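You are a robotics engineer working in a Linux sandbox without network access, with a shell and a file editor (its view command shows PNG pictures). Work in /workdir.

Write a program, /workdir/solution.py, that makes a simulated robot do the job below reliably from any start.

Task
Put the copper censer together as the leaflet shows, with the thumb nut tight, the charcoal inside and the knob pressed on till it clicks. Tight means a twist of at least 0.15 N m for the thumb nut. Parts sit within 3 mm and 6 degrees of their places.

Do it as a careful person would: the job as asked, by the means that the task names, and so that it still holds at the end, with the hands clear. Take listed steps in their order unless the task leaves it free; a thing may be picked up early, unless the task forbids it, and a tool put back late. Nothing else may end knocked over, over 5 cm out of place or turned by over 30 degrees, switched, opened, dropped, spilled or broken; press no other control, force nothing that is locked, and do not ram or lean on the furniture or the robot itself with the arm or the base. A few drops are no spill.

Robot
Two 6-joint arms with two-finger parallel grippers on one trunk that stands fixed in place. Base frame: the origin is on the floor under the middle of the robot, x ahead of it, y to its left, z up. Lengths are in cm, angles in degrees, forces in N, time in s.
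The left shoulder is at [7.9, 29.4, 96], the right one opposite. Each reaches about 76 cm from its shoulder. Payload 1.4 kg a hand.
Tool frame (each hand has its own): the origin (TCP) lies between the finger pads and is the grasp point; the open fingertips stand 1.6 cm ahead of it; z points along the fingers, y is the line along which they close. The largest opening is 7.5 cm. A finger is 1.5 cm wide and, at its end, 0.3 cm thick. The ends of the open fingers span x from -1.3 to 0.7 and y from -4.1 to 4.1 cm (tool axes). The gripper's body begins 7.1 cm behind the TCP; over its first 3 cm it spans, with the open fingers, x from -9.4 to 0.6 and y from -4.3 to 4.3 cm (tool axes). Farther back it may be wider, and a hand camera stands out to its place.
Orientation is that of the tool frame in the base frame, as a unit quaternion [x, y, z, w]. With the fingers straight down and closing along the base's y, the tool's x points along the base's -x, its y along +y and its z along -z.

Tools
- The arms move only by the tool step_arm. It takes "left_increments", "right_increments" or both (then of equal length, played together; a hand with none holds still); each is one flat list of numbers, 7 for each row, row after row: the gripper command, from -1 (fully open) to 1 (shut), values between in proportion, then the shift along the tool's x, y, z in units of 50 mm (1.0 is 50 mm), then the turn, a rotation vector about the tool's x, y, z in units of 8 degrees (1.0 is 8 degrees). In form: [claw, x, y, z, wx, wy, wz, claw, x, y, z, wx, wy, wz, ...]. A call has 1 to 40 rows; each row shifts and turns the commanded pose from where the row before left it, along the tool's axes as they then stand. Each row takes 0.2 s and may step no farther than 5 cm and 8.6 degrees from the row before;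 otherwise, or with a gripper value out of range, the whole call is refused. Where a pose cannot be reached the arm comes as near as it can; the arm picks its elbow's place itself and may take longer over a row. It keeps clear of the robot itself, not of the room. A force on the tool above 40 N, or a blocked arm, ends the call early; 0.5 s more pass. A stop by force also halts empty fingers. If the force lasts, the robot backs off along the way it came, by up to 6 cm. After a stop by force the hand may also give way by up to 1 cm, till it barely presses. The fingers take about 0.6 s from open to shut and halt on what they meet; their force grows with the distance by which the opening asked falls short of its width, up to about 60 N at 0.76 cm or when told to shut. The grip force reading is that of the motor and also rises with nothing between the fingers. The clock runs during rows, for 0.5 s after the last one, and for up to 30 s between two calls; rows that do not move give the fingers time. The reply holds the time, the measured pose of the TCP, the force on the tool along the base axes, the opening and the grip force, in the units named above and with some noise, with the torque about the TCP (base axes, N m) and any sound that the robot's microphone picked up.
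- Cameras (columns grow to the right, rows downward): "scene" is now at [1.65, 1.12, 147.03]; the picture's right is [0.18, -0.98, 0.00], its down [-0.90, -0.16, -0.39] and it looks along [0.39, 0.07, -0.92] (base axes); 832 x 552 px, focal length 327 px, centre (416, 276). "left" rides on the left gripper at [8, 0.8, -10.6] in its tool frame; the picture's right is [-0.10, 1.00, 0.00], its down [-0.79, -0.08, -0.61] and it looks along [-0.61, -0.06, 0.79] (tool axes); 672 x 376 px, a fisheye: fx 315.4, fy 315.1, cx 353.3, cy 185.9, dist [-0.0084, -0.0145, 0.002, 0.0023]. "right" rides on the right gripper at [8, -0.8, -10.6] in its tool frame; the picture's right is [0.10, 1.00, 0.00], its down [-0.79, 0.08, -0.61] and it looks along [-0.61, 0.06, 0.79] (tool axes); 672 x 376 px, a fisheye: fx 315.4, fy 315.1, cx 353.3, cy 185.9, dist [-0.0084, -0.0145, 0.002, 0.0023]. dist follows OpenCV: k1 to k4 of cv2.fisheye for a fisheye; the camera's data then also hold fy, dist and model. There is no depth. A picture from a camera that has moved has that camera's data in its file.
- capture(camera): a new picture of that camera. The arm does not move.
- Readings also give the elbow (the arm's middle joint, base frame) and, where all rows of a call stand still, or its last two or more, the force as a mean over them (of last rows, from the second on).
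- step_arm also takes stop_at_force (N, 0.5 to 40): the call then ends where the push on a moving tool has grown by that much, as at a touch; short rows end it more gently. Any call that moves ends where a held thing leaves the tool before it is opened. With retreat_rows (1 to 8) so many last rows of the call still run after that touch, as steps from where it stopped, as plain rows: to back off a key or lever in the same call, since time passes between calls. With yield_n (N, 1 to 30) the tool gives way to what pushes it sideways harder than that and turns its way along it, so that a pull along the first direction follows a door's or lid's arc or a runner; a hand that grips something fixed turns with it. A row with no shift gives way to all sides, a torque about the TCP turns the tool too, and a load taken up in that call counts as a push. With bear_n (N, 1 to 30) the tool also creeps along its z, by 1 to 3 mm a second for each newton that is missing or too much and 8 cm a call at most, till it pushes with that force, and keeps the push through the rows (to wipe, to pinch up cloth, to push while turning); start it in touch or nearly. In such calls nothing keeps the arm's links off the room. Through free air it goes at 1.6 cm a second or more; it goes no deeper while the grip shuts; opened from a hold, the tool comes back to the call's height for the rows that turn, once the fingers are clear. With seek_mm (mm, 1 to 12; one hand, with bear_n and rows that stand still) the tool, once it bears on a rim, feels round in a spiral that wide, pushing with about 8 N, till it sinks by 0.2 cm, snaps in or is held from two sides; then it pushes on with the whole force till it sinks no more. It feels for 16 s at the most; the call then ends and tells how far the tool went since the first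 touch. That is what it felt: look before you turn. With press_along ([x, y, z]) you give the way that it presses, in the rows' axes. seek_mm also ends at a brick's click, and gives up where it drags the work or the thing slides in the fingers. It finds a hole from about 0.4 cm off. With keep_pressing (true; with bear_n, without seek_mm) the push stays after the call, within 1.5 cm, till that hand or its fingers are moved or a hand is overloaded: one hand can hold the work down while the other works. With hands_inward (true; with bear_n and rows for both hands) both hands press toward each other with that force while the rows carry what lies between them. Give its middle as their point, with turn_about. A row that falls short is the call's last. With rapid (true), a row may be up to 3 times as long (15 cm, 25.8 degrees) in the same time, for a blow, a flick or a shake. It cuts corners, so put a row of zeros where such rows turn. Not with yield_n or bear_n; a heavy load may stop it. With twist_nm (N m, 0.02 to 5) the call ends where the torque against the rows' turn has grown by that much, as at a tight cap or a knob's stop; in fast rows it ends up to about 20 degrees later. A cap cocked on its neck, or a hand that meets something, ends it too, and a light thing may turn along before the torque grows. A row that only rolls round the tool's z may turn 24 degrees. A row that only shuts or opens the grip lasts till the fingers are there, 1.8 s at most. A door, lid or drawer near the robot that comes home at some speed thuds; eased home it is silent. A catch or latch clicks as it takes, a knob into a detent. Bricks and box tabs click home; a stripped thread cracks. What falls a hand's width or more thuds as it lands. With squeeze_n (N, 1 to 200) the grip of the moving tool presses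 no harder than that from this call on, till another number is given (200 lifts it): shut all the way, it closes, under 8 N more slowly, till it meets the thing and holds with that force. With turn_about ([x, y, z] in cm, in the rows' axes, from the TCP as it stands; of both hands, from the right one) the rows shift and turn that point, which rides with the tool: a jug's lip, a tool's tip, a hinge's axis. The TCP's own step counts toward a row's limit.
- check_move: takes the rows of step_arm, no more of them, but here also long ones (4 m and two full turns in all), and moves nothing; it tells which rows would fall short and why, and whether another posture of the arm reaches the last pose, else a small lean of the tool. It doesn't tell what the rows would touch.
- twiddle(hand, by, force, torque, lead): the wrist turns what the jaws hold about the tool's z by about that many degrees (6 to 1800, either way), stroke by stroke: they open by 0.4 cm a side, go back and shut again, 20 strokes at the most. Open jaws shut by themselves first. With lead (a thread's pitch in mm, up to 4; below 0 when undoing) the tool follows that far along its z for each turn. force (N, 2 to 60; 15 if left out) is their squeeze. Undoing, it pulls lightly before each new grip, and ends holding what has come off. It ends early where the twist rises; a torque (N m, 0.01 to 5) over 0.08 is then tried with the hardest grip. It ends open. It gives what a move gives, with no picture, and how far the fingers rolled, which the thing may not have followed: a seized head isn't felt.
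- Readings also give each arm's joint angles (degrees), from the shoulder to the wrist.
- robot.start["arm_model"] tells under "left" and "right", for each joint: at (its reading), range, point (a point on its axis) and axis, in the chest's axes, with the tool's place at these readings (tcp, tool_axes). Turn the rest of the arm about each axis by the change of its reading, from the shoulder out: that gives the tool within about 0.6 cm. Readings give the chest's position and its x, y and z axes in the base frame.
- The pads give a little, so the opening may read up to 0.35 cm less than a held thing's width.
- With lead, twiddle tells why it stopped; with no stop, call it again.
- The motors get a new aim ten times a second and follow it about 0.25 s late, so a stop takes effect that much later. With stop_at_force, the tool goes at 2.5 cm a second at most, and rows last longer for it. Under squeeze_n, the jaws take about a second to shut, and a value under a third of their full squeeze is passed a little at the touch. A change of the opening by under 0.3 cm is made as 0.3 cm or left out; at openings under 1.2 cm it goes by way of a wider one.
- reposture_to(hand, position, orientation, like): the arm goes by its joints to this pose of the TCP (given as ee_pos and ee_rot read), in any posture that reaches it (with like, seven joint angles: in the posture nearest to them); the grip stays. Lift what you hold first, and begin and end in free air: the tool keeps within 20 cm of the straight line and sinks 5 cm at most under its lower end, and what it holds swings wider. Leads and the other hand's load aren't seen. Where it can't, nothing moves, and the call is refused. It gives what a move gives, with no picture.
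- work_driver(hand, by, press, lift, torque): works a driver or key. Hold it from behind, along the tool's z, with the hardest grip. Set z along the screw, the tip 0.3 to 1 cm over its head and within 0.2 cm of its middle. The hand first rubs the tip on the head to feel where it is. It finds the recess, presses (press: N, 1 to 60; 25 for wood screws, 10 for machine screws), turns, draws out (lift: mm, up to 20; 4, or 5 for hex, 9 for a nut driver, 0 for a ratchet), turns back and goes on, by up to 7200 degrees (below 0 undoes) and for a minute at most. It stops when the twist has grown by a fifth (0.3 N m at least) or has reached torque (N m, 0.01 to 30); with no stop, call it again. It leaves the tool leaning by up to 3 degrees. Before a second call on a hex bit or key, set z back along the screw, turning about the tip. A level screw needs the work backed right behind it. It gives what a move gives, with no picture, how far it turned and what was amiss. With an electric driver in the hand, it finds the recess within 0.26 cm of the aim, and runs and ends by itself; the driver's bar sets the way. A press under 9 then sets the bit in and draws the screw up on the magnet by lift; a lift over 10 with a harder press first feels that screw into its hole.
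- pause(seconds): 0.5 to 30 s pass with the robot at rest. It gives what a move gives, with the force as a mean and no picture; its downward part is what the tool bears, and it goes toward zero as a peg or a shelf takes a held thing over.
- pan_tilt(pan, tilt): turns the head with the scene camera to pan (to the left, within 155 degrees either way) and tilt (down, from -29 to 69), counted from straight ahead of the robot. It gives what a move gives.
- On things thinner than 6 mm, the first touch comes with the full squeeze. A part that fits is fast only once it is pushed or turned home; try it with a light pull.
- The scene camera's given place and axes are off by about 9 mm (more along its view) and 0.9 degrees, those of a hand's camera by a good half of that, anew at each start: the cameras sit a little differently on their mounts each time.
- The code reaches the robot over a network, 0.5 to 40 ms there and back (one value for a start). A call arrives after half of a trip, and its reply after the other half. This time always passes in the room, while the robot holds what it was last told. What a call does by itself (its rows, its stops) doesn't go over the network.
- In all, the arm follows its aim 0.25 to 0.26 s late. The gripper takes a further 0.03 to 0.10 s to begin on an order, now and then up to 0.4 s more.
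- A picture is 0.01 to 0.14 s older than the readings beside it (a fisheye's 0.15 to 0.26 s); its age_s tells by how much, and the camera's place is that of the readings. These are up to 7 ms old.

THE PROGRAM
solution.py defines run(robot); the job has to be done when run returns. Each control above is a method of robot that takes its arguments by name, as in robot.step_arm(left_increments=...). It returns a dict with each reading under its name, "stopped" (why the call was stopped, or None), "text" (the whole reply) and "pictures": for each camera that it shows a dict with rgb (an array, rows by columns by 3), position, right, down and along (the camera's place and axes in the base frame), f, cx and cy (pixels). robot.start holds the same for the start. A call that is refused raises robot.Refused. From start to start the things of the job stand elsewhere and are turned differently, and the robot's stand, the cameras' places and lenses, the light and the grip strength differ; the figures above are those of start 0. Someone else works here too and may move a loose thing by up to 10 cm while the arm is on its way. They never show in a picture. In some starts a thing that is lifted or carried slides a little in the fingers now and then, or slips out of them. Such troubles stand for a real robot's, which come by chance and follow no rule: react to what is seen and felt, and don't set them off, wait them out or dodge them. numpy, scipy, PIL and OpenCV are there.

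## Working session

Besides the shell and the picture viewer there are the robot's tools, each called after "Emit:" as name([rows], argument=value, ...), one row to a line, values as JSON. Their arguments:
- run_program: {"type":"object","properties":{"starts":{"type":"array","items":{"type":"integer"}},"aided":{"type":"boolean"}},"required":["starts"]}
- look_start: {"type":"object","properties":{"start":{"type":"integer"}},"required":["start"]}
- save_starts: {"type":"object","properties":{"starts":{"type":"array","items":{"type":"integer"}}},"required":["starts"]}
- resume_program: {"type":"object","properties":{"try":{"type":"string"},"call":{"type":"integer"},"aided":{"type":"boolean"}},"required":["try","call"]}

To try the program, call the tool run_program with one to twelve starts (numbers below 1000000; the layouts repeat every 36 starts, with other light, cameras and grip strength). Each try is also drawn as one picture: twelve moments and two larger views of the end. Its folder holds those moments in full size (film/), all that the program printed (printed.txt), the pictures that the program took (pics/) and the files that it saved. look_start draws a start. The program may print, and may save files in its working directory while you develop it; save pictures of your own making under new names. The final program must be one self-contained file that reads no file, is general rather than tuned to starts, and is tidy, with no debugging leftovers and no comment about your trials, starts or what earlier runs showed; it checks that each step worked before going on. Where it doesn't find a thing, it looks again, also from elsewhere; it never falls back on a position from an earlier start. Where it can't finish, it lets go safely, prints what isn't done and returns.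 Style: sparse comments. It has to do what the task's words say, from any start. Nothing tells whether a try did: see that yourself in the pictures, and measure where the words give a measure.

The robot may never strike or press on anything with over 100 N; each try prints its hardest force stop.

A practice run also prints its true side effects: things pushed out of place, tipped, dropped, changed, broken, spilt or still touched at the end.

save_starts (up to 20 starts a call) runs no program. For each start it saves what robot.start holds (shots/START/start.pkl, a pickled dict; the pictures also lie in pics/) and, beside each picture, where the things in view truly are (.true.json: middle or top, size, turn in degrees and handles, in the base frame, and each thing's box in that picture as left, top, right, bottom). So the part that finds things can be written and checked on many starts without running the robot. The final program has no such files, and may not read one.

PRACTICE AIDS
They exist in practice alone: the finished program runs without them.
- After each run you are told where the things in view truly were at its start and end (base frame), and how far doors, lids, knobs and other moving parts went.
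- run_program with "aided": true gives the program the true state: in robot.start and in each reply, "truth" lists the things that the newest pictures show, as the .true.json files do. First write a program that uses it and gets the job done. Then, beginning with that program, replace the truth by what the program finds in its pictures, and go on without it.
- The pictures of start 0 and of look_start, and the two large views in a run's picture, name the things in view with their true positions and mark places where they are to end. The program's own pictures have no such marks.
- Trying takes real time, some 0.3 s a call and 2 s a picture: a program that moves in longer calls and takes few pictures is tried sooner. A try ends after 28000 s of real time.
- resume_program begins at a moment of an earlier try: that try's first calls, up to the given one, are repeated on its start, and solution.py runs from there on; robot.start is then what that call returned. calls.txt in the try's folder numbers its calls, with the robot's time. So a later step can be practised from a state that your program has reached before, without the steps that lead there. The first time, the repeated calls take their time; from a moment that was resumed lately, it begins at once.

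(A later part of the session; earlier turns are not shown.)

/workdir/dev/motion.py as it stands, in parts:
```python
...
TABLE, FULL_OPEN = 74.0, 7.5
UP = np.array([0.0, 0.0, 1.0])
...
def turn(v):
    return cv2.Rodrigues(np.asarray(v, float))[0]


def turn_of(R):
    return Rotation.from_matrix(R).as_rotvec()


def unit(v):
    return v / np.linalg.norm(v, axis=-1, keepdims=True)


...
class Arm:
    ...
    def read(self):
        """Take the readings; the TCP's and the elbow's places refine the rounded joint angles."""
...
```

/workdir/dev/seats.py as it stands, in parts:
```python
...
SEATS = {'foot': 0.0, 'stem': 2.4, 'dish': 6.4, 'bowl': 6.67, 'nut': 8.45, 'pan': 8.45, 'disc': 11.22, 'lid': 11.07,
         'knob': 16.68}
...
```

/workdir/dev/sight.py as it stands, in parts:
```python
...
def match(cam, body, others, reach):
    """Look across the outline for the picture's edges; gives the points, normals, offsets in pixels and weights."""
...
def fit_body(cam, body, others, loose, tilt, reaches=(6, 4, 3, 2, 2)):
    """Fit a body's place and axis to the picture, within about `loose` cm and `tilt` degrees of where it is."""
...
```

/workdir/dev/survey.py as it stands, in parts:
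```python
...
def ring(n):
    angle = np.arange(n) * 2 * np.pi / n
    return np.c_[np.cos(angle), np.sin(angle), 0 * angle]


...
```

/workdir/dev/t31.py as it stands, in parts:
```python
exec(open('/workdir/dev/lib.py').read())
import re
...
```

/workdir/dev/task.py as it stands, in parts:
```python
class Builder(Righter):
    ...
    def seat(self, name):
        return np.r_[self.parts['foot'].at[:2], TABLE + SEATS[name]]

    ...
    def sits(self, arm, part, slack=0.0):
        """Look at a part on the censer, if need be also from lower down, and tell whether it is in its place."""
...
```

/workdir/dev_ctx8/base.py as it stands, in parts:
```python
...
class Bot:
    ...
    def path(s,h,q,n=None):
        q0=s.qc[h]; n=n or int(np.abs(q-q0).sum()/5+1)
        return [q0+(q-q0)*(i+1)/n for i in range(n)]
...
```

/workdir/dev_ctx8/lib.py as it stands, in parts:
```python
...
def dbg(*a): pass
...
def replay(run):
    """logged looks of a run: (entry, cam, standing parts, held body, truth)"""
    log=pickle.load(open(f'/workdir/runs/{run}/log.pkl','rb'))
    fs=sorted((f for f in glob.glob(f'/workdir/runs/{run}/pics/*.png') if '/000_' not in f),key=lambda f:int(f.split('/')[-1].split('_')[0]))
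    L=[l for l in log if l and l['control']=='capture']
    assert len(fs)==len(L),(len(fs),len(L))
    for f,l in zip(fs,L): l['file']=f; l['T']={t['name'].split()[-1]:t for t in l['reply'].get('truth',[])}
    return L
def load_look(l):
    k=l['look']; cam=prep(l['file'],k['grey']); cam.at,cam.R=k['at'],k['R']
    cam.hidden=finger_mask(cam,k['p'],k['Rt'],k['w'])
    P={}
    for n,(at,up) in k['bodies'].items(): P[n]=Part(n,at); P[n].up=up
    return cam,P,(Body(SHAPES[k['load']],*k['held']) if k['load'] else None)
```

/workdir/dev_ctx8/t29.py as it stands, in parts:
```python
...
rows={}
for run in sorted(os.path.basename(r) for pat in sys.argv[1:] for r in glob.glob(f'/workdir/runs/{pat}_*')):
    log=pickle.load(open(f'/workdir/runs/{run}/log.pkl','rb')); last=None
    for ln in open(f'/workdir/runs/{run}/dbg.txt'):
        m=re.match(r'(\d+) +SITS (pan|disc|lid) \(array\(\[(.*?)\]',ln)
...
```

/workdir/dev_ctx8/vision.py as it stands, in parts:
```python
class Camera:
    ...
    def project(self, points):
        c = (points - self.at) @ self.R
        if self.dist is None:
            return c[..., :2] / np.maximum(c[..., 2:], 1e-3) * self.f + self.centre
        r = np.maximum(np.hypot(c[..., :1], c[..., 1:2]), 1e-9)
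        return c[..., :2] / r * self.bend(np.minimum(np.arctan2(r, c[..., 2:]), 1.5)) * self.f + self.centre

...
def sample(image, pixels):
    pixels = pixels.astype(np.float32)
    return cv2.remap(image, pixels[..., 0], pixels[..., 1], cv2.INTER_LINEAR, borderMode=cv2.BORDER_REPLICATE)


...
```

```bash
cd /workdir; sed -n '1073,1240p' runs/040_start269/dbg.txt | cut -c1-330 | grep -vE "search|fit \["
```

```text
570 RETRY the charcoal is not on the censer
574 travel right [ 20. -50. 100.] z 91.47495702956056 margin 1.7 24
575    at [-0.05 -0.02  0.23] [-0.57  0.17 -0.2 ] sag [-0.31  0.23 -0.41  0.04 -0.11 -0.14]
577    still foot 0.981648325920105
577    still lid 0.9480564594268799
577    still knob 0.9803654551506042
577 found disc 0.56 [25.44 28.15 75.64] 90 [-17.    28.25]
577 travel left [24.8  28.15 89.28] z 89.28 margin 3.2 21
578   ! step_arm None {'left hand out of reach, approached as far as the arm can': "row 18 (row 18: the arm would meet the robot's body; short by 0.7 cm and 2.0 degrees)"}
578    at [0.77 2.25 1.24] [-0.61  0.34  7.81] sag [ 4.98 -1.72  4.08 -2.79 -0.22 -0.4 ]
581 LOOK left p [25.81 30.22 90.57] shift [ 0.68  0.3  -0.42] twist [ 0.26 -1.1   2.06] foot[ 0.59 -0.12] stem[ 0.59 -0.12] dish[ 0.59 -0.12] bowl[ 0.59 -0.12] nut pan[ 0.92 -0.05] knob[ 0.64 -0.07] 
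581    LIES disc 0.27:90/89 0.22:0/-180 0.20:90/4 0.18:90/-3 0.16:90/128 11
581 RETRY the charcoal is not where it was
585 travel left [ 20.  50. 100.] z 90.59134546886084 margin 2.5 14
586    at [0.06 0.24 0.18] [0.2  0.29 0.4 ] sag [ 4.96 -2.11  4.68 -3.   -0.22 -0.62]
588    still foot 0.975702702999115
588    still disc 0.6310661435127258
588    still lid 0.9505861401557922
588    still knob 0.9723265767097473
588 found disc 0.55 [23.47 28.11 75.64] 90 [-17.77  27.89]
588 travel left [24.03 27.79 89.28] z 89.28 margin 3.2 21
589    at [0.23 0.97 0.18] [ 0.12 -0.62  0.77] sag [ 7.13 -1.84  4.79 -3.15  0.07  1.  ]
591 LOOK left p [24.19 28.78 89.45] shift [ 0.62  0.32 -0.42] twist [ 0.3  -1.07  2.12] knob[ 0.78 -0.18] 
591    LIES disc 0.18:90/90 0.16:90/168 0.15:90/-7 11
591 RETRY the charcoal is not where it was
595 travel left [ 20.  50. 100.] z 89.43512317125743 margin 1.5 16
596    at [ 0.99 -0.43  0.03] [-0.03 -0.11  0.81] sag [ 5.42 -2.18  5.11 -3.11 -0.44 -1.22]
598    still foot 0.9744735360145569
598    still disc 0.815220057964325
598    still lid 0.949800431728363
598    still knob 0.974542498588562
600 travel left [33.88 15.77 93.71] z 93.70644307582674 margin 5.1 27
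601    at [0.18 1.36 0.29] [ 0.26  0.34 -0.48] sag [ 7.09 -1.7   5.11 -3.96  0.05  0.73]
603 LOOK left p [34.05 17.19 94.15] shift [ 0.62  0.39 -0.26] twist [ 0.5  -0.57  1.92] foot[ 0.66 -0.24] stem[ 0.66 -0.24] dish[ 0.66 -0.24] bowl[ 0.66 -0.24] nut pan[ 0.99 -0.17] knob[ 0.75 -0.24] 
603 travel left [ 20.  50. 100.] z 94.14646556780076 margin 6.3 20
604    at [ 1.18 -0.18 -0.17] [ 0.24 -0.15  0.37] sag [ 5.3  -2.32  5.38 -3.36 -0.5  -1.24]
604 travel right [ 33.88 -12.23  93.71] z 93.70644307582674 margin 5.1 29
605    at [ 0.22  0.08 -0.15] [ 0.17 -0.18 -0.17] sag [-0.24 -0.   -0.41  0.42 -0.09 -0.21]
607 LOOK right p [ 34.09 -12.17  93.33] shift [0.36 1.12 0.18] twist [-5.09  1.61 -1.  ] foot[ 0.61 -0.01] stem[ 0.61 -0.01] dish[ 0.61 -0.01] bowl[ 0.61 -0.01] nut pan[0.93 0.06] lid[ 0.22 -0.35] 
607 found disc 0.7 [38.28 40.89 75.64] 90 [-4.07 40.67]
607 travel right [ 20. -50. 100.] z 93.33375667254651 margin 6.3 22
608    at [-0.52  0.71 -0.74] [1.93 1.24 0.06] sag [-0.15 -0.09 -0.41  0.04 -0.09 -0.07]
608 travel left [37.73 40.57 82.28] z 82.28 margin 3.1 16
609    at [-0.84  0.32  0.74] [-0.09 -0.16 -0.32] sag [ 6.07 -0.69  4.64 -4.27 -0.16 -0.29]
611 LOOK left p [37.   40.59 83.01] shift [ 0.71  0.09 -0.26] twist [ 0.99 -1.35  2.52] foot[0.6  0.06] stem[0.6  0.06] dish[0.6  0.06] bowl[0.6  0.06] nut pan[0.93 0.13] knob[0.5  0.23] 
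611    LIES disc 0.40:90/91 0.36:90/91 0.23:0/-180 0.23:90/179 0.23:90/-0 11
611 RETRY the charcoal is not where it was
615 travel left [ 20.  50. 100.] z 83.09621918586424 margin 2.2 11
616    at [ 1.    0.38 -0.14] [ 0.36 -0.13  0.48] sag [ 5.05 -1.78  5.25 -3.54 -0.59 -1.58]
618    still foot 0.9730948805809021
618    still disc 0.020377526059746742
618    still lid 0.9530403017997742
618    still knob 0.9885880947113037
618 found disc 0.56 [23.47 28.11 75.64] 90 [-17.77  27.89]
618 travel left [24.03 27.79 89.28] z 89.28 margin 3.2 21
619   ! step_arm None {'left hand out of reach, approached as far as the arm can': "row 20 (row 20: the arm would meet the robot's body; short by 0.5 cm and 1.0 degrees)"}
619    at [0.44 1.56 0.32] [-0.18  0.23  1.54] sag [ 8.89 -2.24  6.02 -3.66  0.23  1.08]
621 LOOK left p [24.36 29.47 89.54] shift [ 0.54  0.2  -0.3 ] twist [ 0.32 -0.83  2.43] foot[ 0.79 -0.05] stem[ 0.79 -0.05] dish[ 0.79 -0.05] bowl[ 0.79 -0.05] nut pan[1.11 0.02] knob[0.62 0.04] 
621    LIES disc 0.44:90/33 0.38:0/-180 0.30:90/103 0.28:90/2 0.20:90/71 11
621 PICK disc (54, 0, 0, np.float64(-2.0169419435863554), array([43.02, 28.68, 74.  ]), -9) left
621 travel left [24.48 31.32 82.39] z 82.38901699437494 margin 1.5 20
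622   ! step_arm None {'left hand out of reach, approached as far as the arm can': "row 1 (row 1: the arm would meet the robot's body; short by 0.4 cm and 0.0 degrees)"}
622    at [-0.12 -1.85  7.17] [ 23.72 -47.19 -11.17] sag [ 0.07 24.56 -6.17  4.18 -7.53 -3.35]
624 LOOK left p [24.35 29.47 89.54] shift [ 0.55  0.19 -0.3 ] twist [ 0.28 -0.86  2.38] foot[ 0.81 -0.01] stem[ 0.81 -0.01] dish[ 0.81 -0.01] bowl[ 0.81 -0.01] nut pan[1.13 0.06] knob[0.63 0.07] 
624 RETRY the charcoal is not where it was
629 travel left [ 20.  50. 100.] z 89.47489885591015 margin 1.5 15
630    at [-0.86  0.81 -2.25] [-16.38 -17.36  -4.45] sag [12.4  18.35 -5.98  2.18 10.95  9.35]
632    still foot 0.9728618860244751
632    still disc 0.543847918510437
632    still lid 0.957442045211792
632    still knob 0.980615496635437
634 travel left [33.88 15.77 93.71] z 93.70644307582674 margin 1.5 33
635    at [ 0.02 -0.86 -1.62] [ 22.63 -15.59   6.99] sag [  1.34  14.28  -5.98   4.17 -11.66  -1.68]
638 LOOK left p [34.04 15.15 91.87] shift [ 0.65  0.43 -0.42] twist [ 0.71 -0.58  2.45] foot[ 0.76 -0.31] stem[ 0.76 -0.31] dish[ 0.76 -0.31] bowl[ 0.76 -0.31] nut pan[ 1.09 -0.24] knob[ 0.52 -0.27] 
638 found disc 0.68 [25.9   5.39 75.64] 90 [-16.54   5.49]
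638 travel left [25.26  5.39 82.28] z 82.28 margin 1.5 13
639    at [ 3.43  2.34 -3.53] [ 9.95 -6.54  0.66] sag [  2.37   7.92  -4.76   6.47 -19.18   0.62]
641 LOOK left p [28.75  7.74 78.65] shift [ 0.72  0.47 -0.5 ] twist [ 1.04 -0.01  2.41] foot[ 0.63 -0.32] stem[ 0.63 -0.32] dish[ 0.63 -0.32] bowl[ 0.63 -0.32] nut pan[ 0.95 -0.25] knob[ 0.46 -0.36] 
641    LIES disc 0.42:90/65 0.39:90/96 0.35:90/97 0.29:0/-180 0.27:90/44 11
641 PICK disc (-46, 0, 90, np.float64(-58.14437886818937), array([ 35.02, -15.32,  74.  ]), 9) right
641 travel left [ 20.  50. 100.] z 80.65072062397759 margin 0.9 28
642    at [-1.46 -4.43  5.52] [-11.7  -35.53  -3.3 ] sag [22.14 13.   -4.51 -4.57 11.37 17.43]
642 travel right [27.18  0.97 82.3 ] z 84.29933980033864 margin 0.3 38
643    at [-0.26 -0.12 -0.42] [-0.8   0.52  0.06] sag [-0.36 -0.53 -0.35 -0.22 -0.12 -0.07]
646 LOOK right p [26.74  0.81 82.49] shift [0.16 1.03 0.78] twist [-5.23  2.02 -1.97] foot[ 0.63 -0.31] stem[ 0.63 -0.31] dish[ 0.63 -0.31] bowl[ 0.63 -0.31] nut pan[ 0.95 -0.24] knob[ 1.19 -0.1 ] 
646 RETRY the charcoal is not where it was
647   ! step_arm None {'left hand out of reach, approached as far as the arm can': 'row 8 (row 8: joint 4 at its end (1 is at the shoulder); short by 0.4 cm and 1.0 degrees)'}
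650 travel left [ 20.  50. 100.] z 100.0 margin 6.0 12
651   ! step_arm None {'left hand out of reach, approached as far as the arm can': 'row 1 (row 1: joint 4 at its end (1 is at the shoulder); short by 0.7 cm and 2.0 degrees)'}
651    at [-1.76 -4.66  5.67] [-13.58 -38.54  -5.02] sag [ 36.16  15.32  -4.16 -13.49  32.63  31.16]
651 travel right [ 20. -50. 100.] z 92.48053932000138 margin 0.6 34
652    at [0.03 0.02 0.68] [-1.26 -0.82 -0.26] sag [-0.4   0.38 -0.11 -0.32 -0.16 -0.3 ]
654    still foot 0.9844348430633545
654    still disc 0.0
654    still lid 0.9560238718986511
654    still knob 0.9862533211708069
656 travel left [33.88 15.77 93.71] z 93.70644307582674 margin 7.5 37
657   ! step_arm None {'left hand out of reach, approached as far as the arm can': 'row 1 (row 1: joint 4 at its end (1 is at the shoulder); short by 1.7 cm and 2.0 degrees)'}
657    at [-15.7   29.64  12.03] [-40.62 -18.05  81.9 ] sag [ 88.09  24.45  -3.32 -29.99  53.01  41.8 ]
659 LOOK left p [ 18.18  45.4  105.75] shift [ 0.72  0.47 -0.5 ] twist [ 1.04 -0.01  2.41]  
659 travel left [ 20.  50. 100.] z 100.0 margin 6.0 13
660   ! step_arm None {'left hand out of reach, approached as far as the arm can': 'row 1 (row 1: joint 4 at its end (1 is at the shoulder); short by 1.8 cm and 2.0 degrees)'}
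660    at [-1.87 -4.48  5.64] [-13.56 -38.63  -4.95] sag [102.3   26.57  -2.89 -38.98  74.31  55.76]
660 travel right [ 33.88 -12.23  93.71] z 93.70644307582674 margin 5.7 29
661    at [ 0.18  0.   -0.41] [-0.13  0.15 -0.01] sag [-0.31 -0.1  -0.11  0.09 -0.16 -0.21]
663 LOOK right p [ 34.14 -12.29  92.68] shift [0.23 0.96 0.16] twist [-5.14  1.49 -1.54] foot[ 0.39 -0.08] stem[ 0.39 -0.08] dish[ 0.39 -0.08] bowl[ 0.39 -0.08] nut pan[ 0.72 -0.01] lid[ 0.21 -0.34] 
663 found disc 0.63 [38.71 42.2  74.  ] 0 [-3.09 42.3 ]
663 travel right [ 20. -50. 100.] z 92.6807132890343 margin 6.5 22
664    at [-0.29  0.62 -0.53] [1.07 0.83 0.03] sag [-0.5   0.1  -0.11 -0.01 -0.29 -0.36]
664 travel left [38.71 42.2  80.28] z 80.28 margin 2.0 22
665   ! step_arm None {'left hand out of reach, approached as far as the arm can': 'row 19 (row 19: joint 6 at its end (1 is at the shoulder); short by 0.3 cm and 1.0 degrees)'}
665    at [-16.37 -16.41  23.3 ] [-22.91 -47.69  38.91] sag [ 45.28  83.6  -12.77 -79.91  35.39 -26.42]
668 LOOK left p [ 22.44  25.97 103.7 ] shift [ 0.72  0.47 -0.5 ] twist [ 1.04 -0.01  2.41]  
668    LIES disc  11
668 RETRY the charcoal is not where it was
669   ! step_arm None {'left hand out of reach, approached as far as the arm can': 'row 4 (row 4: joint 6 at its end (1 is at the shoulder); short by 0.4 cm and 1.0 degrees)'}
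670   ! step_arm None {'left hand out of reach, approached as far as the arm can': 'row 3 (row 3: joint 6 at its end (1 is at the shoulder); short by 0.4 cm and 1.0 degrees)'}
673 travel left [ 20.  50. 100.] z 100.0 margin 6.4 30
674   ! step_arm stopped in row 16 (left hand): the force on the tool passed its limit at 64 N (the readings are from after the stop); the commanded pose is now the measured one {}
674 RETRY stopped in row 16 (left hand): the force on the tool passed its limit at 64 N (the readings are from after the stop); the commanded pose is now the measured one
675   ! step_arm stopped in row 21 (left hand): the force on the tool passed its limit at 42 N (the readings are from after the stop); the commanded pose is now the measured one {}
675 RETRY stopped in row 21 (left hand): the force on the tool passed its limit at 42 N (the readings are from after the stop); the commanded pose is now the measured one
676   ! step_arm stopped in row 21 (left hand): the force on the tool passed its limit at 42 N (the readings are from after the stop); the commanded pose is now the measured one {}
676 RETRY stopped in row 21 (left hand): the force on the tool passed its limit at 42 N (the readings are from after the stop); the commanded pose is now the measured one
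676 TROUBLE stopped in row 21 (left hand): the force on the tool passed its limit at 42 N (the readings are from after the stop); the commanded pose is now the measured one
677   ! step_arm stopped in row 22 (left hand): the force on the tool passed its limit at 43 N (the readings are from after the stop); the commanded pose is now the measured one {}
677 travel left [ 20.  50. 100.] z 91.01811992858659 margin 0.0 24
678    at [ 30.55   0.34 -21.81] [ 37.88  19.29 -54.03] sag [ 14.28  26.71  -4.04 -38.1   11.42  -7.81]
678 DONE 107
```

```bash
cd /workdir; cat dev/survey.py dev/right.py; grep -l "out of reach" runs/0[3-4]*/dbg.txt | xargs grep -c "out of reach"
```

```text
def on_level(cam, point, z):
    """Where the ray through a point meets the level z."""
    return cam.at + (point - cam.at) * (z - cam.at[2]) / (point[2] - cam.at[2])


def ring(n):
    angle = np.arange(n) * 2 * np.pi / n
    return np.c_[np.cos(angle), np.sin(angle), 0 * angle]


def table_around(cam, body):
    """The share of the ground round a body that looks like the table."""
    rings = np.stack([np.r_[body.middle()[:2], TABLE] + ring(24) * (body.shape.radius + gap) for gap in (1.2, 2.2)])
    free = np.isinf(body.hit(cam.at, unit(rings.reshape(-1, 3) - cam.at))[0])
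    return float(sample(cam.looks['table'], cam.project(rings)).ravel()[free].mean())


def find_on_table(cam, group, known):
    """How well and where a picture best shows a group of bodies (the first on the table), apart from known ones."""
    base = group[0]
    best, half = (0.55 if base.shape.solid else 0.4, None), np.mean([b.middle() for b in group], 0) - base.at
    steps = np.arange(-4, 4.1, 0.5)
    tile = np.stack(np.meshgrid(steps, steps, [min(base.shape.height / 2, 2.5)]), -1)[:, :, 0]
    for x in np.arange(25, 78, 7.0):
        for y in np.arange(-56, 57, 7.0):
            at = np.array([x - half[0], y - half[1], base.at[2]])
            uv = cam.project([x, y, TABLE] + tile)
            if (sample(cam.looks[base.shape.stuff[0]], uv) * cam.sees(uv)).sum() < 4:
                continue
            for reach, scales in ((4.0, (1.0,)), (0.8, (0.95, 1.05))):
                score, shift = search(cam, [b.moved(np.eye(3), at - base.at) for b in group], reach, scales=scales)
                at = on_level(cam, at + shift + half, base.at[2] + half[2]) - half
            ray = unit(at + half - cam.at)[None]
            if score and score > best[0] and all(np.isinf(other.hit(cam.at, ray)[0][0]) for other in known):
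                score *= ramp(table_around(cam, Body(base.shape, at, base.up)), 0.1, 0.45)
                best = max(best, (score, at), key=lambda b: b[0])
    return best


def lies(part):
    """The ways in which a part can rest on the table, as headings and tilts."""
    yaws = range(0, 180 if part.name in REVERSIBLE else 360, 30)
    return [(0, 0)] + [(yaw, tilt) for tilt in LIES.get(part.name, ()) for yaw in (yaws if tilt < 180 else [0])]


def in_view(cam, body, others):
    """The share of a body that the picture should show."""
    X = np.vstack([body.middle(), body.middle() + ring(8) * (body.shape.radius + 0.5)])
    uv, far = cam.project(X), np.linalg.norm(X - cam.at, axis=1)
    free = cam.sees(uv, 10) & (sample(cam.hidden, uv[None])[0] < 0.5)
    for other in others:
        free &= other.hit(cam.at, unit(X - cam.at))[0] > far
    return free.mean()


def within(body, other):
    """Tell whether a body would stand inside a larger one."""
    radii = body.shape.radius, other.shape.radius
    return radii[0] < radii[1] and np.linalg.norm(body.middle() - other.middle()) < 0.4 * radii[1] + radii[0] * 1.3


def find_bounds(cam, parts):
    """The table's front edge (x), the span of y that surely is table, and the leaflet's foot (x, least y, most y)."""
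    low = min(part.at[1] - part.shape.radius for part in parts)
    high = max(part.at[1] + part.shape.radius for part in parts)
    xs, ys = np.arange(18, 85, 0.5), np.arange(low - 5, high + 5, 0.5)
    uv = cam.project(np.stack(np.meshgrid(xs, ys, [TABLE], indexing='ij'), -1)[:, :, 0])
    table = sample(cam.looks['table'], uv)[:, np.abs(ys - (low + high) / 2) < 20].mean(1) > 0.8
    front = min([part.at[0] - part.shape.radius for part in parts] + list(xs[table][:1] + 2.0))
    colour = sample(cv2.blur(cam.rgb, (3, 3)), uv) / cam.grey
    paper = (colour.min(2) > 1.05) & (colour[..., 1] > 1.13) & (xs > front + 15)[:, None]
    rows = np.flatnonzero(paper.sum(1) > 40)
    if not len(rows):
        return front, (low, high), (max(part.at[0] + part.shape.radius for part in parts), low, high)
    span = ys[paper[rows[0]:rows[0] + 6].mean(0) > 0.5]
    return front, (low, high), (xs[rows[0]] - 1.0, np.median(span) - 24, np.median(span) + 24)


# The range of the hand's lean near the table; the tilts at which a part can be put down, with cost and tolerance.
LEANS = (-38, 46)
STAGES = {0: (0, 15), 90: (100, 6), 180: (200, 6)}
BOSS_STAGES = {98: (100, 9), 180: (200, 6)}


def best_stage(lean, stages):
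    """For a grasp at this lean to a part's axis: the cost and the tilt of the best way to put the part down."""
    options = [(np.inf, 0)]
    for rest, (cost, tolerance) in stages.items():
        for off in range(-tolerance, tolerance + 1, 3):
            options += [(cost + 25 * (off / tolerance) ** 2 + 0.01 * (lean + tilt - 4) ** 2, tilt)
                        for tilt in (off + rest, off - rest) if LEANS[0] <= lean + tilt <= LEANS[1]]
    return min(options)


def fit_lies(cam, part, others):
    """Fit each way in which the part can rest to a picture; gives scores and bodies, the best first."""
    fits = []
    for yaw, tilt in lies(part):
        body = resting(part.shape, part.middle(), yaw, tilt)
        score, shift = search(cam, [body], 3.5, others, (0.93, 1.0, 1.07))
        if score and score > 0.25:
            body = resting(part.shape, on_level(cam, body.middle() + shift, body.middle()[2]), yaw, tilt)
            seen, share = fit_body(cam, body, others, (0.5, 0.5, 0.3), (1, 1, 15), (12, 10, 8, 6, 4, 3, 2, 2))
            score = share * (1 + 0.3 * inner_edges(cam, seen) + 0.03 * seen.up[:2] @ part.up[:2])
            place = on_level(cam, seen.middle(), body.middle()[2])
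            fits.append((score, resting(part.shape, place, seen.heading(), tilt)))
    return sorted(fits, key=lambda fit: -fit[0])


class Righter(Handler):
    """Stands fallen parts up again. The hand leans too little for more than a quarter turn at a time."""

    def lies_seen(self, arm, part):
        self.look(arm, ignored=part)
        fits = fit_lies(arm.view, part, self.others(part))
        dbg('   LIES', part.name, ' '.join(f'{s:.2f}:{b.tilt():.0f}/{b.heading():.0f}' for s, b in fits[:5]), TRUTH.get(part.name, {}).get('tilt'))
        return fits

    def inspect(self, part):
        """Look from near by how a fallen part lies."""
        arm = min(self.arms, key=lambda arm: np.linalg.norm(part.at[:2] - arm.base)
                  - 15 * (np.linalg.norm(arm.p - part.at) < 12))
        twists = np.roll([0, 25, -25], self.retries // 2)
        ways = [attitude(arm.heading(part.at) + twist, 16) for twist in twists]
        back, over = max(part.shape.radius - 3, 0), np.r_[part.middle()[:2], part.top()]
        poses = [self.within_reach(arm, over + UP * up + back * R[:, 0], R) for up in (5, 8, 12, 18) for R in ways]
        clear = [pose for pose in poses if room(*pose, hand_balls(FULL_OPEN), self.standing(), self.bounds[2]) > 1.5]
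        arm.claw = -1.0
        self.travel(arm, *(clear or poses[::-1])[0])
        fits = self.lies_seen(arm, part)
        if not fits or fits[0][0] < 0.4:
            part.missed = True
            raise Trouble(f'the {NAMES[part.name]} is not where it was')
        part.at, part.up, part.doubt, part.missed = fits[0][1].at, fits[0][1].up, 0.5, False

    def turning_grasps(self, part, others):
        """The clear grasps of a tipped part, each with its cost and with the tilt at which it is to be put down."""
        holds, grasps = [(0, lean, STAGES) for lean in range(-178, 180, 4)], []
        if part.name == 'bowl':
            holds = [(0, lean, BOSS_STAGES) for _, lean, _ in holds if abs(lean) > 135]
            holds += [(side, lean, STAGES) for side in (1, -1) for lean in range(10, 41, 6)]
        for side, lean, stages in holds:
            (cost, tilt), balls = best_stage(lean, stages), hand_balls(grip_of(part.name, side).opening)
            for yaw in range(0, 360, 15):
                p, R = taking_pose(part, yaw, lean, side)
                pitch, bank = np.degrees(np.arcsin(-R[2, :2].clip(-1, 1)))
                if R[2, 2] < -0.6 and LEANS[0] - 0.5 < pitch < LEANS[1] + 0.5 and abs(bank) < (40 if side else 16):
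                    gap = room(p + UP * [[0], [5]], R, balls, others, self.bounds[2]).min()
                    if gap > 0.3:
                        strain = 0.01 * (pitch - 4) ** 2 + (0.02 if side else 0.1) * bank ** 2 + 20 * max(1.5 - gap, 0)
                        grasps.append((cost + strain, lean, side, yaw, tilt))
        return grasps

    def turning_route(self, part):
        """The move that brings a tipped part nearest to upright, or at least to where it can be turned; or None."""
        ways = [part]
        if part.name in REVERSIBLE:
            ways.append(Part(part.name, part.point(part.shape.height)))
            ways[1].up = -part.up
        grasps = [(*grasp, way.at, way.up) for way in ways for grasp in self.turning_grasps(way, self.others(part))]
        grasps, places, now = sorted(grasps, key=lambda grasp: grasp[0]), {}, part.tilt()
        for thinking_ahead in (True, False):
            for cost, lean, side, yaw, tilt, part.at, part.up in grasps:
                leans = (lean + tilt,)
                if thinking_ahead and abs(tilt) > 45:
                    leans = (lean + tilt, 20 * np.sign(tilt)) if part.name == 'bowl' and abs(tilt) < 135 else LEANS
                elif not thinking_ahead and abs(tilt) > now - 45:
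                    continue
                for arm in sorted(self.arms, key=lambda arm: np.linalg.norm(part.at[:2] - arm.base)):
                    if places.get((arm, leans, side), True) and arm.reaches(*taking_pose(part, yaw, lean, side), 4.0):
                        place = places[arm, leans, side] = self.free_place(arm, part, leans, side)
                        if place:
                            return Route(cost, arm, lean, side, yaw, place[1], place[0], tilt)
        return None

    def set_upright(self, part):
        for _ in range(6):
            self.inspect(part)
            if part.tilt() < 1:
                part.fallen = False
                return
            route = self.turning_route(part)
            if not route:
                break
            self.shift_part(part, route)
        raise Trouble(f'the {NAMES[part.name]} has fallen over and cannot be stood up')
10
```

```bash
cd /workdir; cat > dev/t32.py <<'E'
exec(open('/workdir/dev/lib.py').read())
log=pickle.load(open('/workdir/runs/040_start269/log.pkl','rb'))
for n in (578,619,622):
    l=log[n-1]; print(l['reply']['text'][:900]); print([k for k in l['reply'] if 'reach' in k], len(l['args']['left_increments'])//7)
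    print('q',l['arms']['left']['q'],'aim before',l['arms']['left']['aim'],'aim after',log[n]['arms']['left']['aim'], 'sag',l['arms']['left']['sag'])
L=replay('040_start269')
for l in L:
    if l['n'] in (577,): print(l['file'])
E
python3 dev/t32.py
```

```text
t: 998.8
left_ee_pos: [25.04, 29.98, 91.03]
left_ee_rot: [-0.002, 0.989, 0.001, 0.15]
left_wrist_force: [2.7, 1.2, 1.2]
left_ft_torque: [-0.02, 0.09, 0.02]
left_gripper_width: 7.47
left_gripper_force: 0.0
left_joint angles: [0.1, -23.8, 0.0, 138.7, 47.8, 90.2, 0.3]
left_elbow: [-2.6, 30.01, 120.2]
left hand out of reach, approached as far as the arm can: row 18 (row 18: the arm would meet the robot's body; short by 0.7 cm and 2.0 degrees)
right_ee_pos: [19.48, -51.13, 99.77]
right_ee_rot: [0.47, 0.878, -0.03, 0.09]
right_wrist_force: [2.7, -1.8, 1.5]
right_ft_torque: [-0.07, -0.01, -0.09]
right_gripper_width: 5.18
right_gripper_force: 0.1
right_joint angles: [-58.6, -4.8, 0.0, 104.3, 69.9, 87.7, -2.0]
right_elbow: [5.89, -29.82, 122.29]
left joints allow a turn about the tool's z of: [130.0, -130.0]
chest position: [0.0, -0.02, 96.01]
chest axes: [[1.0, 0.0, 0.0], [0.0, 1.0, 0.0], [0.0, 
['left hand out of reach, approached as far as the arm can'] 22
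q [  0.11 -23.74 138.69  47.79  90.19   0.3 ] aim before [-54.73 -14.35 111.72  64.49  90.81  -1.05] aim after [  7.84 -26.61 144.63  43.48  89.86   0.45] sag [-0.35 -0.83  1.54 -0.94 -0.22 -0.4 ]
t: 1088.1
left_ee_pos: [23.77, 29.28, 89.85]
left_ee_rot: [-0.156, 0.976, 0.036, 0.145]
left_wrist_force: [1.6, 0.6, 1.4]
left_ft_torque: [-0.02, 0.09, -0.09]
left_gripper_width: 7.47
left_gripper_force: 0.1
left_joint angles: [4.5, -25.1, 0.0, 142.0, 47.8, 97.8, 21.6]
left_elbow: [-3.2, 30.71, 119.89]
left hand out of reach, approached as far as the arm can: row 20 (row 20: the arm would meet the robot's body; short by 0.5 cm and 1.0 degrees)
right_ee_pos: [19.17, -50.5, 99.15]
right_ee_rot: [0.468, 0.881, -0.016, 0.071]
right_wrist_force: [0.8, 0.1, 0.0]
right_ft_torque: [0.02, 0.01, -0.04]
right_gripper_width: 7.48
right_gripper_force: 0.1
right_joint angles: [-58.6, -3.8, 0.0, 104.8, 71.1, 87.5, -2.5]
right_elbow: [6.1, -30.2, 122.3]
left joints allow a turn about the tool's z of: [0.0, -100.0]
chest position: [0.0, -0.02, 96.01]
chest axes: [[1.0, 0.0, 0.0], [0.0, 1.0, 0.0], [0.0, 0
['left hand out of reach, approached as far as the arm can'] 22
q [  4.47 -25.13 142.02  47.78  97.84  21.58] aim before [-49.26 -13.65 113.44  62.95  91.92  -1.74] aim after [ 15.47 -28.33 149.12  43.34  99.09  24.7 ] sag [ 5.05 -1.78  5.25 -3.54 -0.59 -1.58]
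t: 1091.1
left_ee_pos: [23.82, 29.29, 89.86]
left_ee_rot: [-0.157, 0.976, 0.036, 0.146]
left_wrist_force: [2.6, 0.6, 1.4]
left_ft_torque: [-0.04, 0.02, -0.03]
left_gripper_width: 5.37
left_gripper_force: 0.0
left_joint angles: [4.5, -25.2, 0.0, 142.1, 47.6, 97.9, 21.7]
left_elbow: [-3.2, 30.71, 119.89]
left hand out of reach, approached as far as the arm can: row 1 (row 1: the arm would meet the robot's body; short by 0.4 cm and 0.0 degrees)
right_ee_pos: [19.17, -50.5, 99.15]
right_ee_rot: [0.468, 0.881, -0.016, 0.071]
right_wrist_force: [0.3, -0.5, -0.1]
right_ft_torque: [0.02, 0.03, 0.0]
right_gripper_width: 7.48
right_gripper_force: 0.1
right_joint angles: [-58.6, -3.8, 0.0, 104.8, 71.1, 87.5, -2.5]
right_elbow: [6.1, -30.2, 122.3]
left joints allow a turn about the tool's z of: [0.0, -100.0]
chest position: [0.0, -0.02, 96.01]
chest axes: [[1.0, 0.0, 0.0], [0.0, 1.0, 0.0], [0.0, 0.0
['left hand out of reach, approached as far as the arm can'] 21
q [  4.47 -25.19 142.09  47.61  97.92  21.68] aim before [ 15.47 -28.33 149.12  43.34  99.09  24.7 ] aim after [ -6.7   32.91 120.52  62.09  80.25  12.01] sag [ 8.89 -2.24  6.02 -3.66  0.23  1.08]
/workdir/runs/040_start269/pics/630_scene.png
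```

```bash
cd /workdir; cat > dev/t32.py <<'E'
exec(open('/workdir/dev/lib.py').read())
log=pickle.load(open('/workdir/runs/040_start269/log.pkl','rb'))
def meas(n):
    while 'left_ee_pos' not in log[n-1]['reply']: n-=1
    r=log[n-1]['reply']; return np.array(r['left_ee_pos']),Rotation.from_quat(r['left_ee_rot']).as_matrix()
def roll(p,R,rows):
    for r in rows: p,R=p+R@r[1:4]*5,R@turn(np.radians(r[4:]*8))
    return p,R
def rows(n): return np.array(log[n-1]['args'].get('left_increments',[])).reshape(-1,7)
for hyp in (17,18,19,22,'m'):
    p,R=meas(577)
    p,R=meas(578) if hyp=='m' else roll(p,R,rows(578)[:hyp])
    m=meas(578); print(hyp,'at 578',p-m[0],np.degrees(turn_of(R@m[1].T)),end=' ')
    for n in range(579,587): p,R=roll(p,R,rows(n))
    m=meas(586); print('at 586',p-m[0],np.degrees(turn_of(R@m[1].T)))
lo={}
for f in glob.glob('/workdir/runs/0[34]*/log.pkl'):
    if '269' in f: continue
    for l in pickle.load(open(f,'rb')):
        for a,s in (('left',1),('right',-1)):
            q=l['arms'][a]['q']; k=int(np.round(q[0]*s/15)*15); lo[k]=min(lo.get(k,(99,0)),(round(q[1],1),round(q[2],1)))
print(sorted(lo.items()))
E
python3 dev/t32.py; python3 -c "
import pickle; s=pickle.load(open('/workdir/shots/17/start.pkl','rb')); print(s['arm_model']['left']['range'])"
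```

```text
17 at 578 [0.2  0.03 0.07] [-0.48 -1.11  0.06] at 586 [-0.42  0.36  0.48] [-0.37  0.83  1.7 ]
18 at 578 [-0.14 -0.88 -0.43] [-0.53 -1.09 -2.7 ] at 586 [ 0.23 -0.27 -0.02] [-0.37  0.85 -1.06]
19 at 578 [-0.45 -1.61 -0.84] [-0.57 -1.07 -4.98] at 586 [ 0.74 -0.8  -0.44] [-0.38  0.86 -3.34]
22 at 578 [-0.88 -2.48 -1.35] [-0.63 -1.05 -7.8 ] at 586 [ 1.34 -1.46 -0.96] [-0.38  0.88 -6.17]
m at 578 [0. 0. 0.] [0. 0. 0.] at 586 [-0.4   0.25  0.71] [0.13 1.93 1.64]
[(-60, (np.float64(-18.4), np.float64(113.6))), (-45, (np.float64(-16.9), np.float64(113.3))), (-30, (np.float64(3.4), np.float64(112.3))), (-15, (np.float64(-8.8), np.float64(127.5))), (0, (np.float64(-5.4), np.float64(125.0))), (15, (np.float64(-3.8), np.float64(135.5))), (30, (np.float64(-1.9), np.float64(151.4))), (45, (np.float64(-17.2), np.float64(112.5))), (60, (np.float64(-19.6), np.float64(114.1))), (75, (np.float64(57.2), np.float64(52.4)))]
[[-148.0, 173.0], [-88.0, 118.0], [0.0, 0.0], [2.0, 175.0], [-88.0, 88.0], [2.0, 178.0], [-118.0, 118.0]]
```

View /workdir/runs/040_start269/pics/630_scene.png

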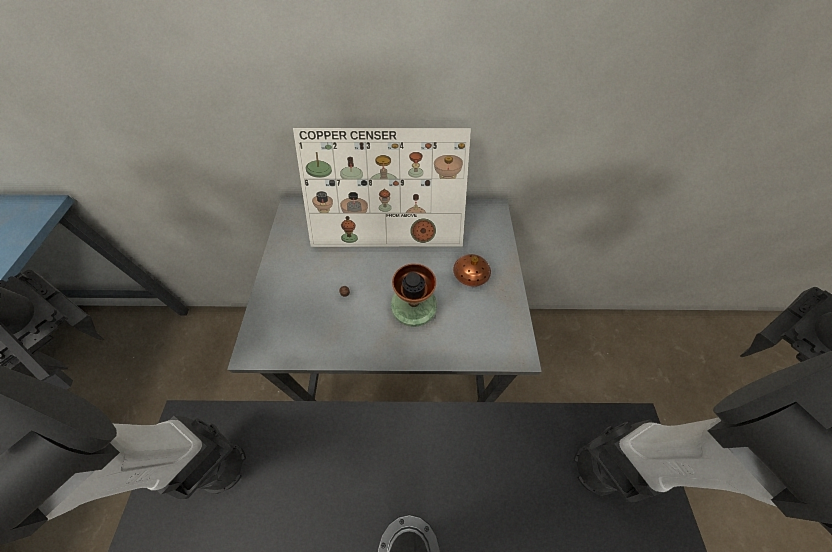

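```bash
cd /workdir; cp -r dev dev_ctx9; cat > dev/t33.py <<'E'
exec(open('/workdir/dev/lib.py').read())
import re
out=[]
for run in sorted(os.path.basename(r) for pat in sys.argv[1:] for r in glob.glob(f'/workdir/runs/{pat}_*')):
    ns=[(int(m[1]),m[2]) for m in (re.match(r'(\d+) +SITS (pan|disc)',ln) for ln in open(f'/workdir/runs/{run}/dbg.txt')) if m]
    if not ns: continue
    L={l['n']:l for l in replay(run)}
    for n,what in ns:
        l=L[n]; T=l['T']
        if 'pan' not in T or 'look' not in l: continue
        out.append((run,n,what,l))
pickle.dump(out,open('/workdir/dev/sits.pkl','wb')); print(len(out))
E
python3 dev/t33.py 031 033 035 036 037 040; cat > dev/t34.py <<'E'
exec(open('/workdir/dev/lib.py').read())
D=pickle.load(open('/workdir/dev/sits.pkl','rb'))
rows={}
for run,n,what,l in D:
    T=l['T']; cam,P,_=load_look(l)
    base=np.mean([T[k]['centre'][:2] for k in ('foot','bowl','stem','dish','nut') if k in T],0)
    pan=P['pan']; seat=np.r_[P['foot'].at[:2],TABLE+SEATS['pan']]; pan.at=seat.copy()
    others=[b for k,b in P.items() if k!='pan']
    seen,share=fit_body(cam,pan,others,(0.5,0.5,0.02),0.2,(10,6,4,3,2,2))
    R=l['look']['Rt']; a=unit(np.array([R[1,1],-R[0,1]])); W=np.array([a,[-a[1],a[0]]])
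    tr=T['pan']['centre'][:2]-base; e=W@((seen.at-seat)[:2]-tr)
    lean=np.degrees(np.arcsin(R[:2,2]@a))
    rows.setdefault((what,lean>22),[]).append((run[-3:],n,*e,*(W@tr),share))
for k,v in sorted(rows.items()):
    A=np.array([x[2:] for x in v]); print(k,len(v),'err mean',A[:,:2].mean(0),'sd',A[:,:2].std(0),'true mean',A[:,2:4].mean(0),'sd',A[:,2:4].std(0),'share',np.percentile(A[:,4],[0,10,50]))
    print('   big:',[(x[0],x[1],round(float(x[2]),2),round(float(x[3]),2),round(float(x[6]),2)) for x in v if np.hypot(*(np.array(x[2:4])-A[:,:2].mean(0)))>.17])
E
python3 dev/t34.py; python3 dev/t29.py 033 037 040
```

```text
153
('disc', np.False_) 64 err mean [-0.08 -0.03] sd [0.09 0.06] true mean [-0.02  0.04] sd [0.09 0.11] share [0.29 0.51 0.73]
   big: [('172', 489, 0.1, -0.05, 0.71), ('260', 441, 0.26, -0.0, 0.29), ('269', 447, 0.16, -0.13, 0.43), ('269', 566, 0.22, -0.11, 0.48)]
('disc', np.True_) 26 err mean [-0.03 -0.03] sd [0.63 0.08] true mean [-0.13  0.06] sd [0.46 0.16] share [0.23 0.44 0.58]
   big: [('110', 436, -0.21, -0.06, 0.58), ('113', 403, -0.2, -0.1, 0.52), ('119', 637, 3.12, 0.34, 0.23), ('209', 480, -0.23, -0.07, 0.68), ('168', 469, -0.23, -0.06, 0.79), ('241', 388, -0.26, -0.01, 0.43), ('246', 486, -0.23, 0.01, 0.68), ('259', 564, -0.21, -0.01, 0.57), ('260', 444, -0.25, -0.0, 0.47), ('269', 528, -0.23, -0.08, 0.54)]
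('pan', np.False_) 45 err mean [-0.07 -0.01] sd [0.07 0.05] true mean [-0.02 -0.  ] sd [0.09 0.06] share [0.52 0.68 0.78]
   big: [('159', 406, 0.15, 0.03, 0.68), ('241', 345, 0.12, 0.0, 0.52), ('271', 343, 0.16, -0.02, 0.64)]
('pan', np.True_) 18 err mean [-0.11 -0.03] sd [0.05 0.05] true mean [0.03 0.03] sd [0.15 0.06] share [0.68 0.7  0.73]
   big: [('121', 478, 0.06, -0.03, 0.71)]
('disc', False) 40 err mean [ 0.03 -0.01] sd [0.15 0.05] true mean [-0.03  0.01] sd [0.21 0.08]
   big: [('260', 502, 0.34, 0.05, 15), ('266', 450, -0.23, -0.02, 15), ('269', 451, 0.74, 0.04, 28), ('269', 480, 0.33, -0.06, 14)]
('disc', True) 12 err mean [0.07 0.06] sd [0.08 0.05] true mean [-0.11  0.07] sd [0.23 0.11]
   big: [('166', 393, 0.14, 0.11, 28), ('172', 493, 0.11, 0.11, 29), ('172', 542, 0.12, 0.16, 28), ('269', 483, 0.26, 0.08, 28)]
('lid', False) 30 err mean [-0.04 -0.02] sd [0.05 0.05] true mean [0.04 0.02] sd [0.06 0.05]
   big: []
('pan', False) 33 err mean [ 0.01 -0.01] sd [0.05 0.04] true mean [-0.  0.] sd [0.1  0.05]
   big: []
('pan', True) 3 err mean [ 0.01 -0.  ] sd [0.02 0.03] true mean [0.09 0.01] sd [0.19 0.02]
   big: []
```

```bash
cd /workdir; cat > dev/t35.py <<'E'
exec(open('/workdir/dev/lib.py').read())
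D=pickle.load(open('/workdir/dev/sits.pkl','rb'))
def ridge(cam, centre, radius, bands, reach=0.8, k=4):
    steps = np.arange(-reach, reach, 0.025)
    shifts = np.stack(np.meshgrid(steps, steps, [0]), -1).reshape(-1, 1, 3)
    shifts = shifts[np.linalg.norm(shifts[:, 0], axis=1) < reach]
    blue = np.log(cv2.GaussianBlur(cam.rgb[..., 2], (0, 0), 0.7) + 4)
    mid = cam.project(centre + shifts + ring(48) * radius)
    shown = 1 - sample(cam.hidden, mid)
    c = np.min([np.tanh(k*(sample(blue, mid) - sample(blue, cam.project(centre + shifts + ring(48) * (radius+b))))) for b in bands],0)
    contrast=(shown*c).sum(1)/np.maximum(shown.sum(1),24)
    best = contrast > contrast.max() - 0.01
    return np.median(shifts[best, 0], 0), contrast.max()
V={'ridge':(2.39,(-.2,.2)),'out':(2.39,(.18,)),'in':(2.39,(-.18,)),'ridge15':(2.39,(-.15,.15))}
rows={}; ims=[]
for run,n,what,l in D:
    T=l['T']; cam,P,_=load_look(l)
    base=np.mean([T[k]['centre'][:2] for k in ('foot','bowl','stem','dish','nut') if k in T],0)
    seat=np.r_[P['foot'].at[:2],TABLE+SEATS['pan']]
    R=l['look']['Rt']; a=unit(np.array([R[1,1],-R[0,1]])); W=np.array([a,[-a[1],a[0]]])
    tr=T['pan']['centre'][:2]-base
    if np.linalg.norm(tr)>1 or T['pan']['centre'][2]>84.4: continue
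    lean=np.degrees(np.arcsin(R[:2,2]@a))
    for key,(r,b) in V.items():
        s,c=ridge(cam,seat+UP*3.27,r,b); e=W@(s[:2]-tr)
        rows.setdefault((key,what,lean>22),[]).append((run[-3:],n,*e,*(W@tr),c))
for k,v in sorted(rows.items()):
    A=np.array([x[2:] for x in v]); print(k,len(v),'err mean',A[:,:2].mean(0),'sd',A[:,:2].std(0),'contrast',np.percentile(A[:,4],[0,10,50]),[(x[0],x[1],round(float(x[2]),2),round(float(x[3]),2),round(float(x[6]),2)) for x in v if np.hypot(*(np.array(x[2:4])-A[:,:2].mean(0)))>.17][:6])
E
python3 dev/t35.py
```

```text
('in', 'disc', np.False_) 62 err mean [ 0.04 -0.01] sd [0.07 0.05] contrast [0.5  0.56 0.79] [('168', 465, -0.13, 0.04, 0.62), ('254', 387, -0.11, -0.1, 0.65)]
('in', 'disc', np.True_) 25 err mean [ 0.02 -0.  ] sd [0.04 0.04] contrast [0.51 0.55 0.62] []
('in', 'pan', np.False_) 45 err mean [ 0.03 -0.  ] sd [0.05 0.05] contrast [0.74 0.79 0.86] []
('in', 'pan', np.True_) 18 err mean [ 0.02 -0.02] sd [0.07 0.05] contrast [0.57 0.62 0.83] [('121', 478, 0.26, -0.07, 0.57)]
('out', 'disc', np.False_) 62 err mean [0.05 0.01] sd [0.09 0.12] contrast [0.41 0.56 0.8 ] [('168', 465, -0.13, 0.04, 0.69), ('240', 614, 0.26, 0.44, 0.52), ('254', 387, 0.26, 0.55, 0.52), ('260', 502, 0.33, -0.04, 0.5), ('266', 450, -0.27, -0.4, 0.58), ('269', 480, 0.25, 0.15, 0.49)]
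('out', 'disc', np.True_) 25 err mean [ 0.04 -0.  ] sd [0.06 0.18] contrast [0.5  0.52 0.63] [('240', 585, -0.04, 0.58, 0.5), ('269', 483, 0.21, -0.69, 0.52)]
('out', 'pan', np.False_) 45 err mean [0.06 0.  ] sd [0.06 0.05] contrast [0.49 0.74 0.9 ] [('121', 474, 0.38, 0.16, 0.49)]
('out', 'pan', np.True_) 18 err mean [ 0.08 -0.01] sd [0.19 0.05] contrast [0.42 0.78 0.87] [('121', 478, 0.88, -0.02, 0.42)]
('ridge', 'disc', np.False_) 62 err mean [ 0.04 -0.02] sd [0.07 0.05] contrast [0.18 0.33 0.62] [('168', 465, -0.13, 0.04, 0.49), ('240', 614, -0.09, -0.19, 0.19), ('254', 387, -0.15, -0.08, 0.24), ('266', 450, -0.19, -0.03, 0.32)]
('ridge', 'disc', np.True_) 25 err mean [0.03 0.  ] sd [0.04 0.03] contrast [0.31 0.38 0.44] []
('ridge', 'pan', np.False_) 45 err mean [0.05 0.  ] sd [0.04 0.05] contrast [0.51 0.67 0.82] []
('ridge', 'pan', np.True_) 18 err mean [ 0.05 -0.01] sd [0.09 0.05] contrast [0.15 0.59 0.73] [('121', 478, 0.37, 0.01, 0.15)]
('ridge15', 'disc', np.False_) 62 err mean [ 0.03 -0.01] sd [0.07 0.05] contrast [-0.    0.13  0.49] [('168', 465, -0.16, 0.07, 0.29), ('240', 614, -0.08, -0.2, 0.09), ('254', 387, -0.18, -0.07, 0.04)]
('ridge15', 'disc', np.True_) 25 err mean [0.01 0.  ] sd [0.04 0.04] contrast [0.14 0.19 0.3 ] []
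('ridge15', 'pan', np.False_) 45 err mean [0.06 0.  ] sd [0.04 0.05] contrast [0.13 0.41 0.68] []
('ridge15', 'pan', np.True_) 18 err mean [ 0.06 -0.  ] sd [0.08 0.05] contrast [0.03 0.47 0.57] [('121', 478, 0.34, 0.1, 0.03)]
```

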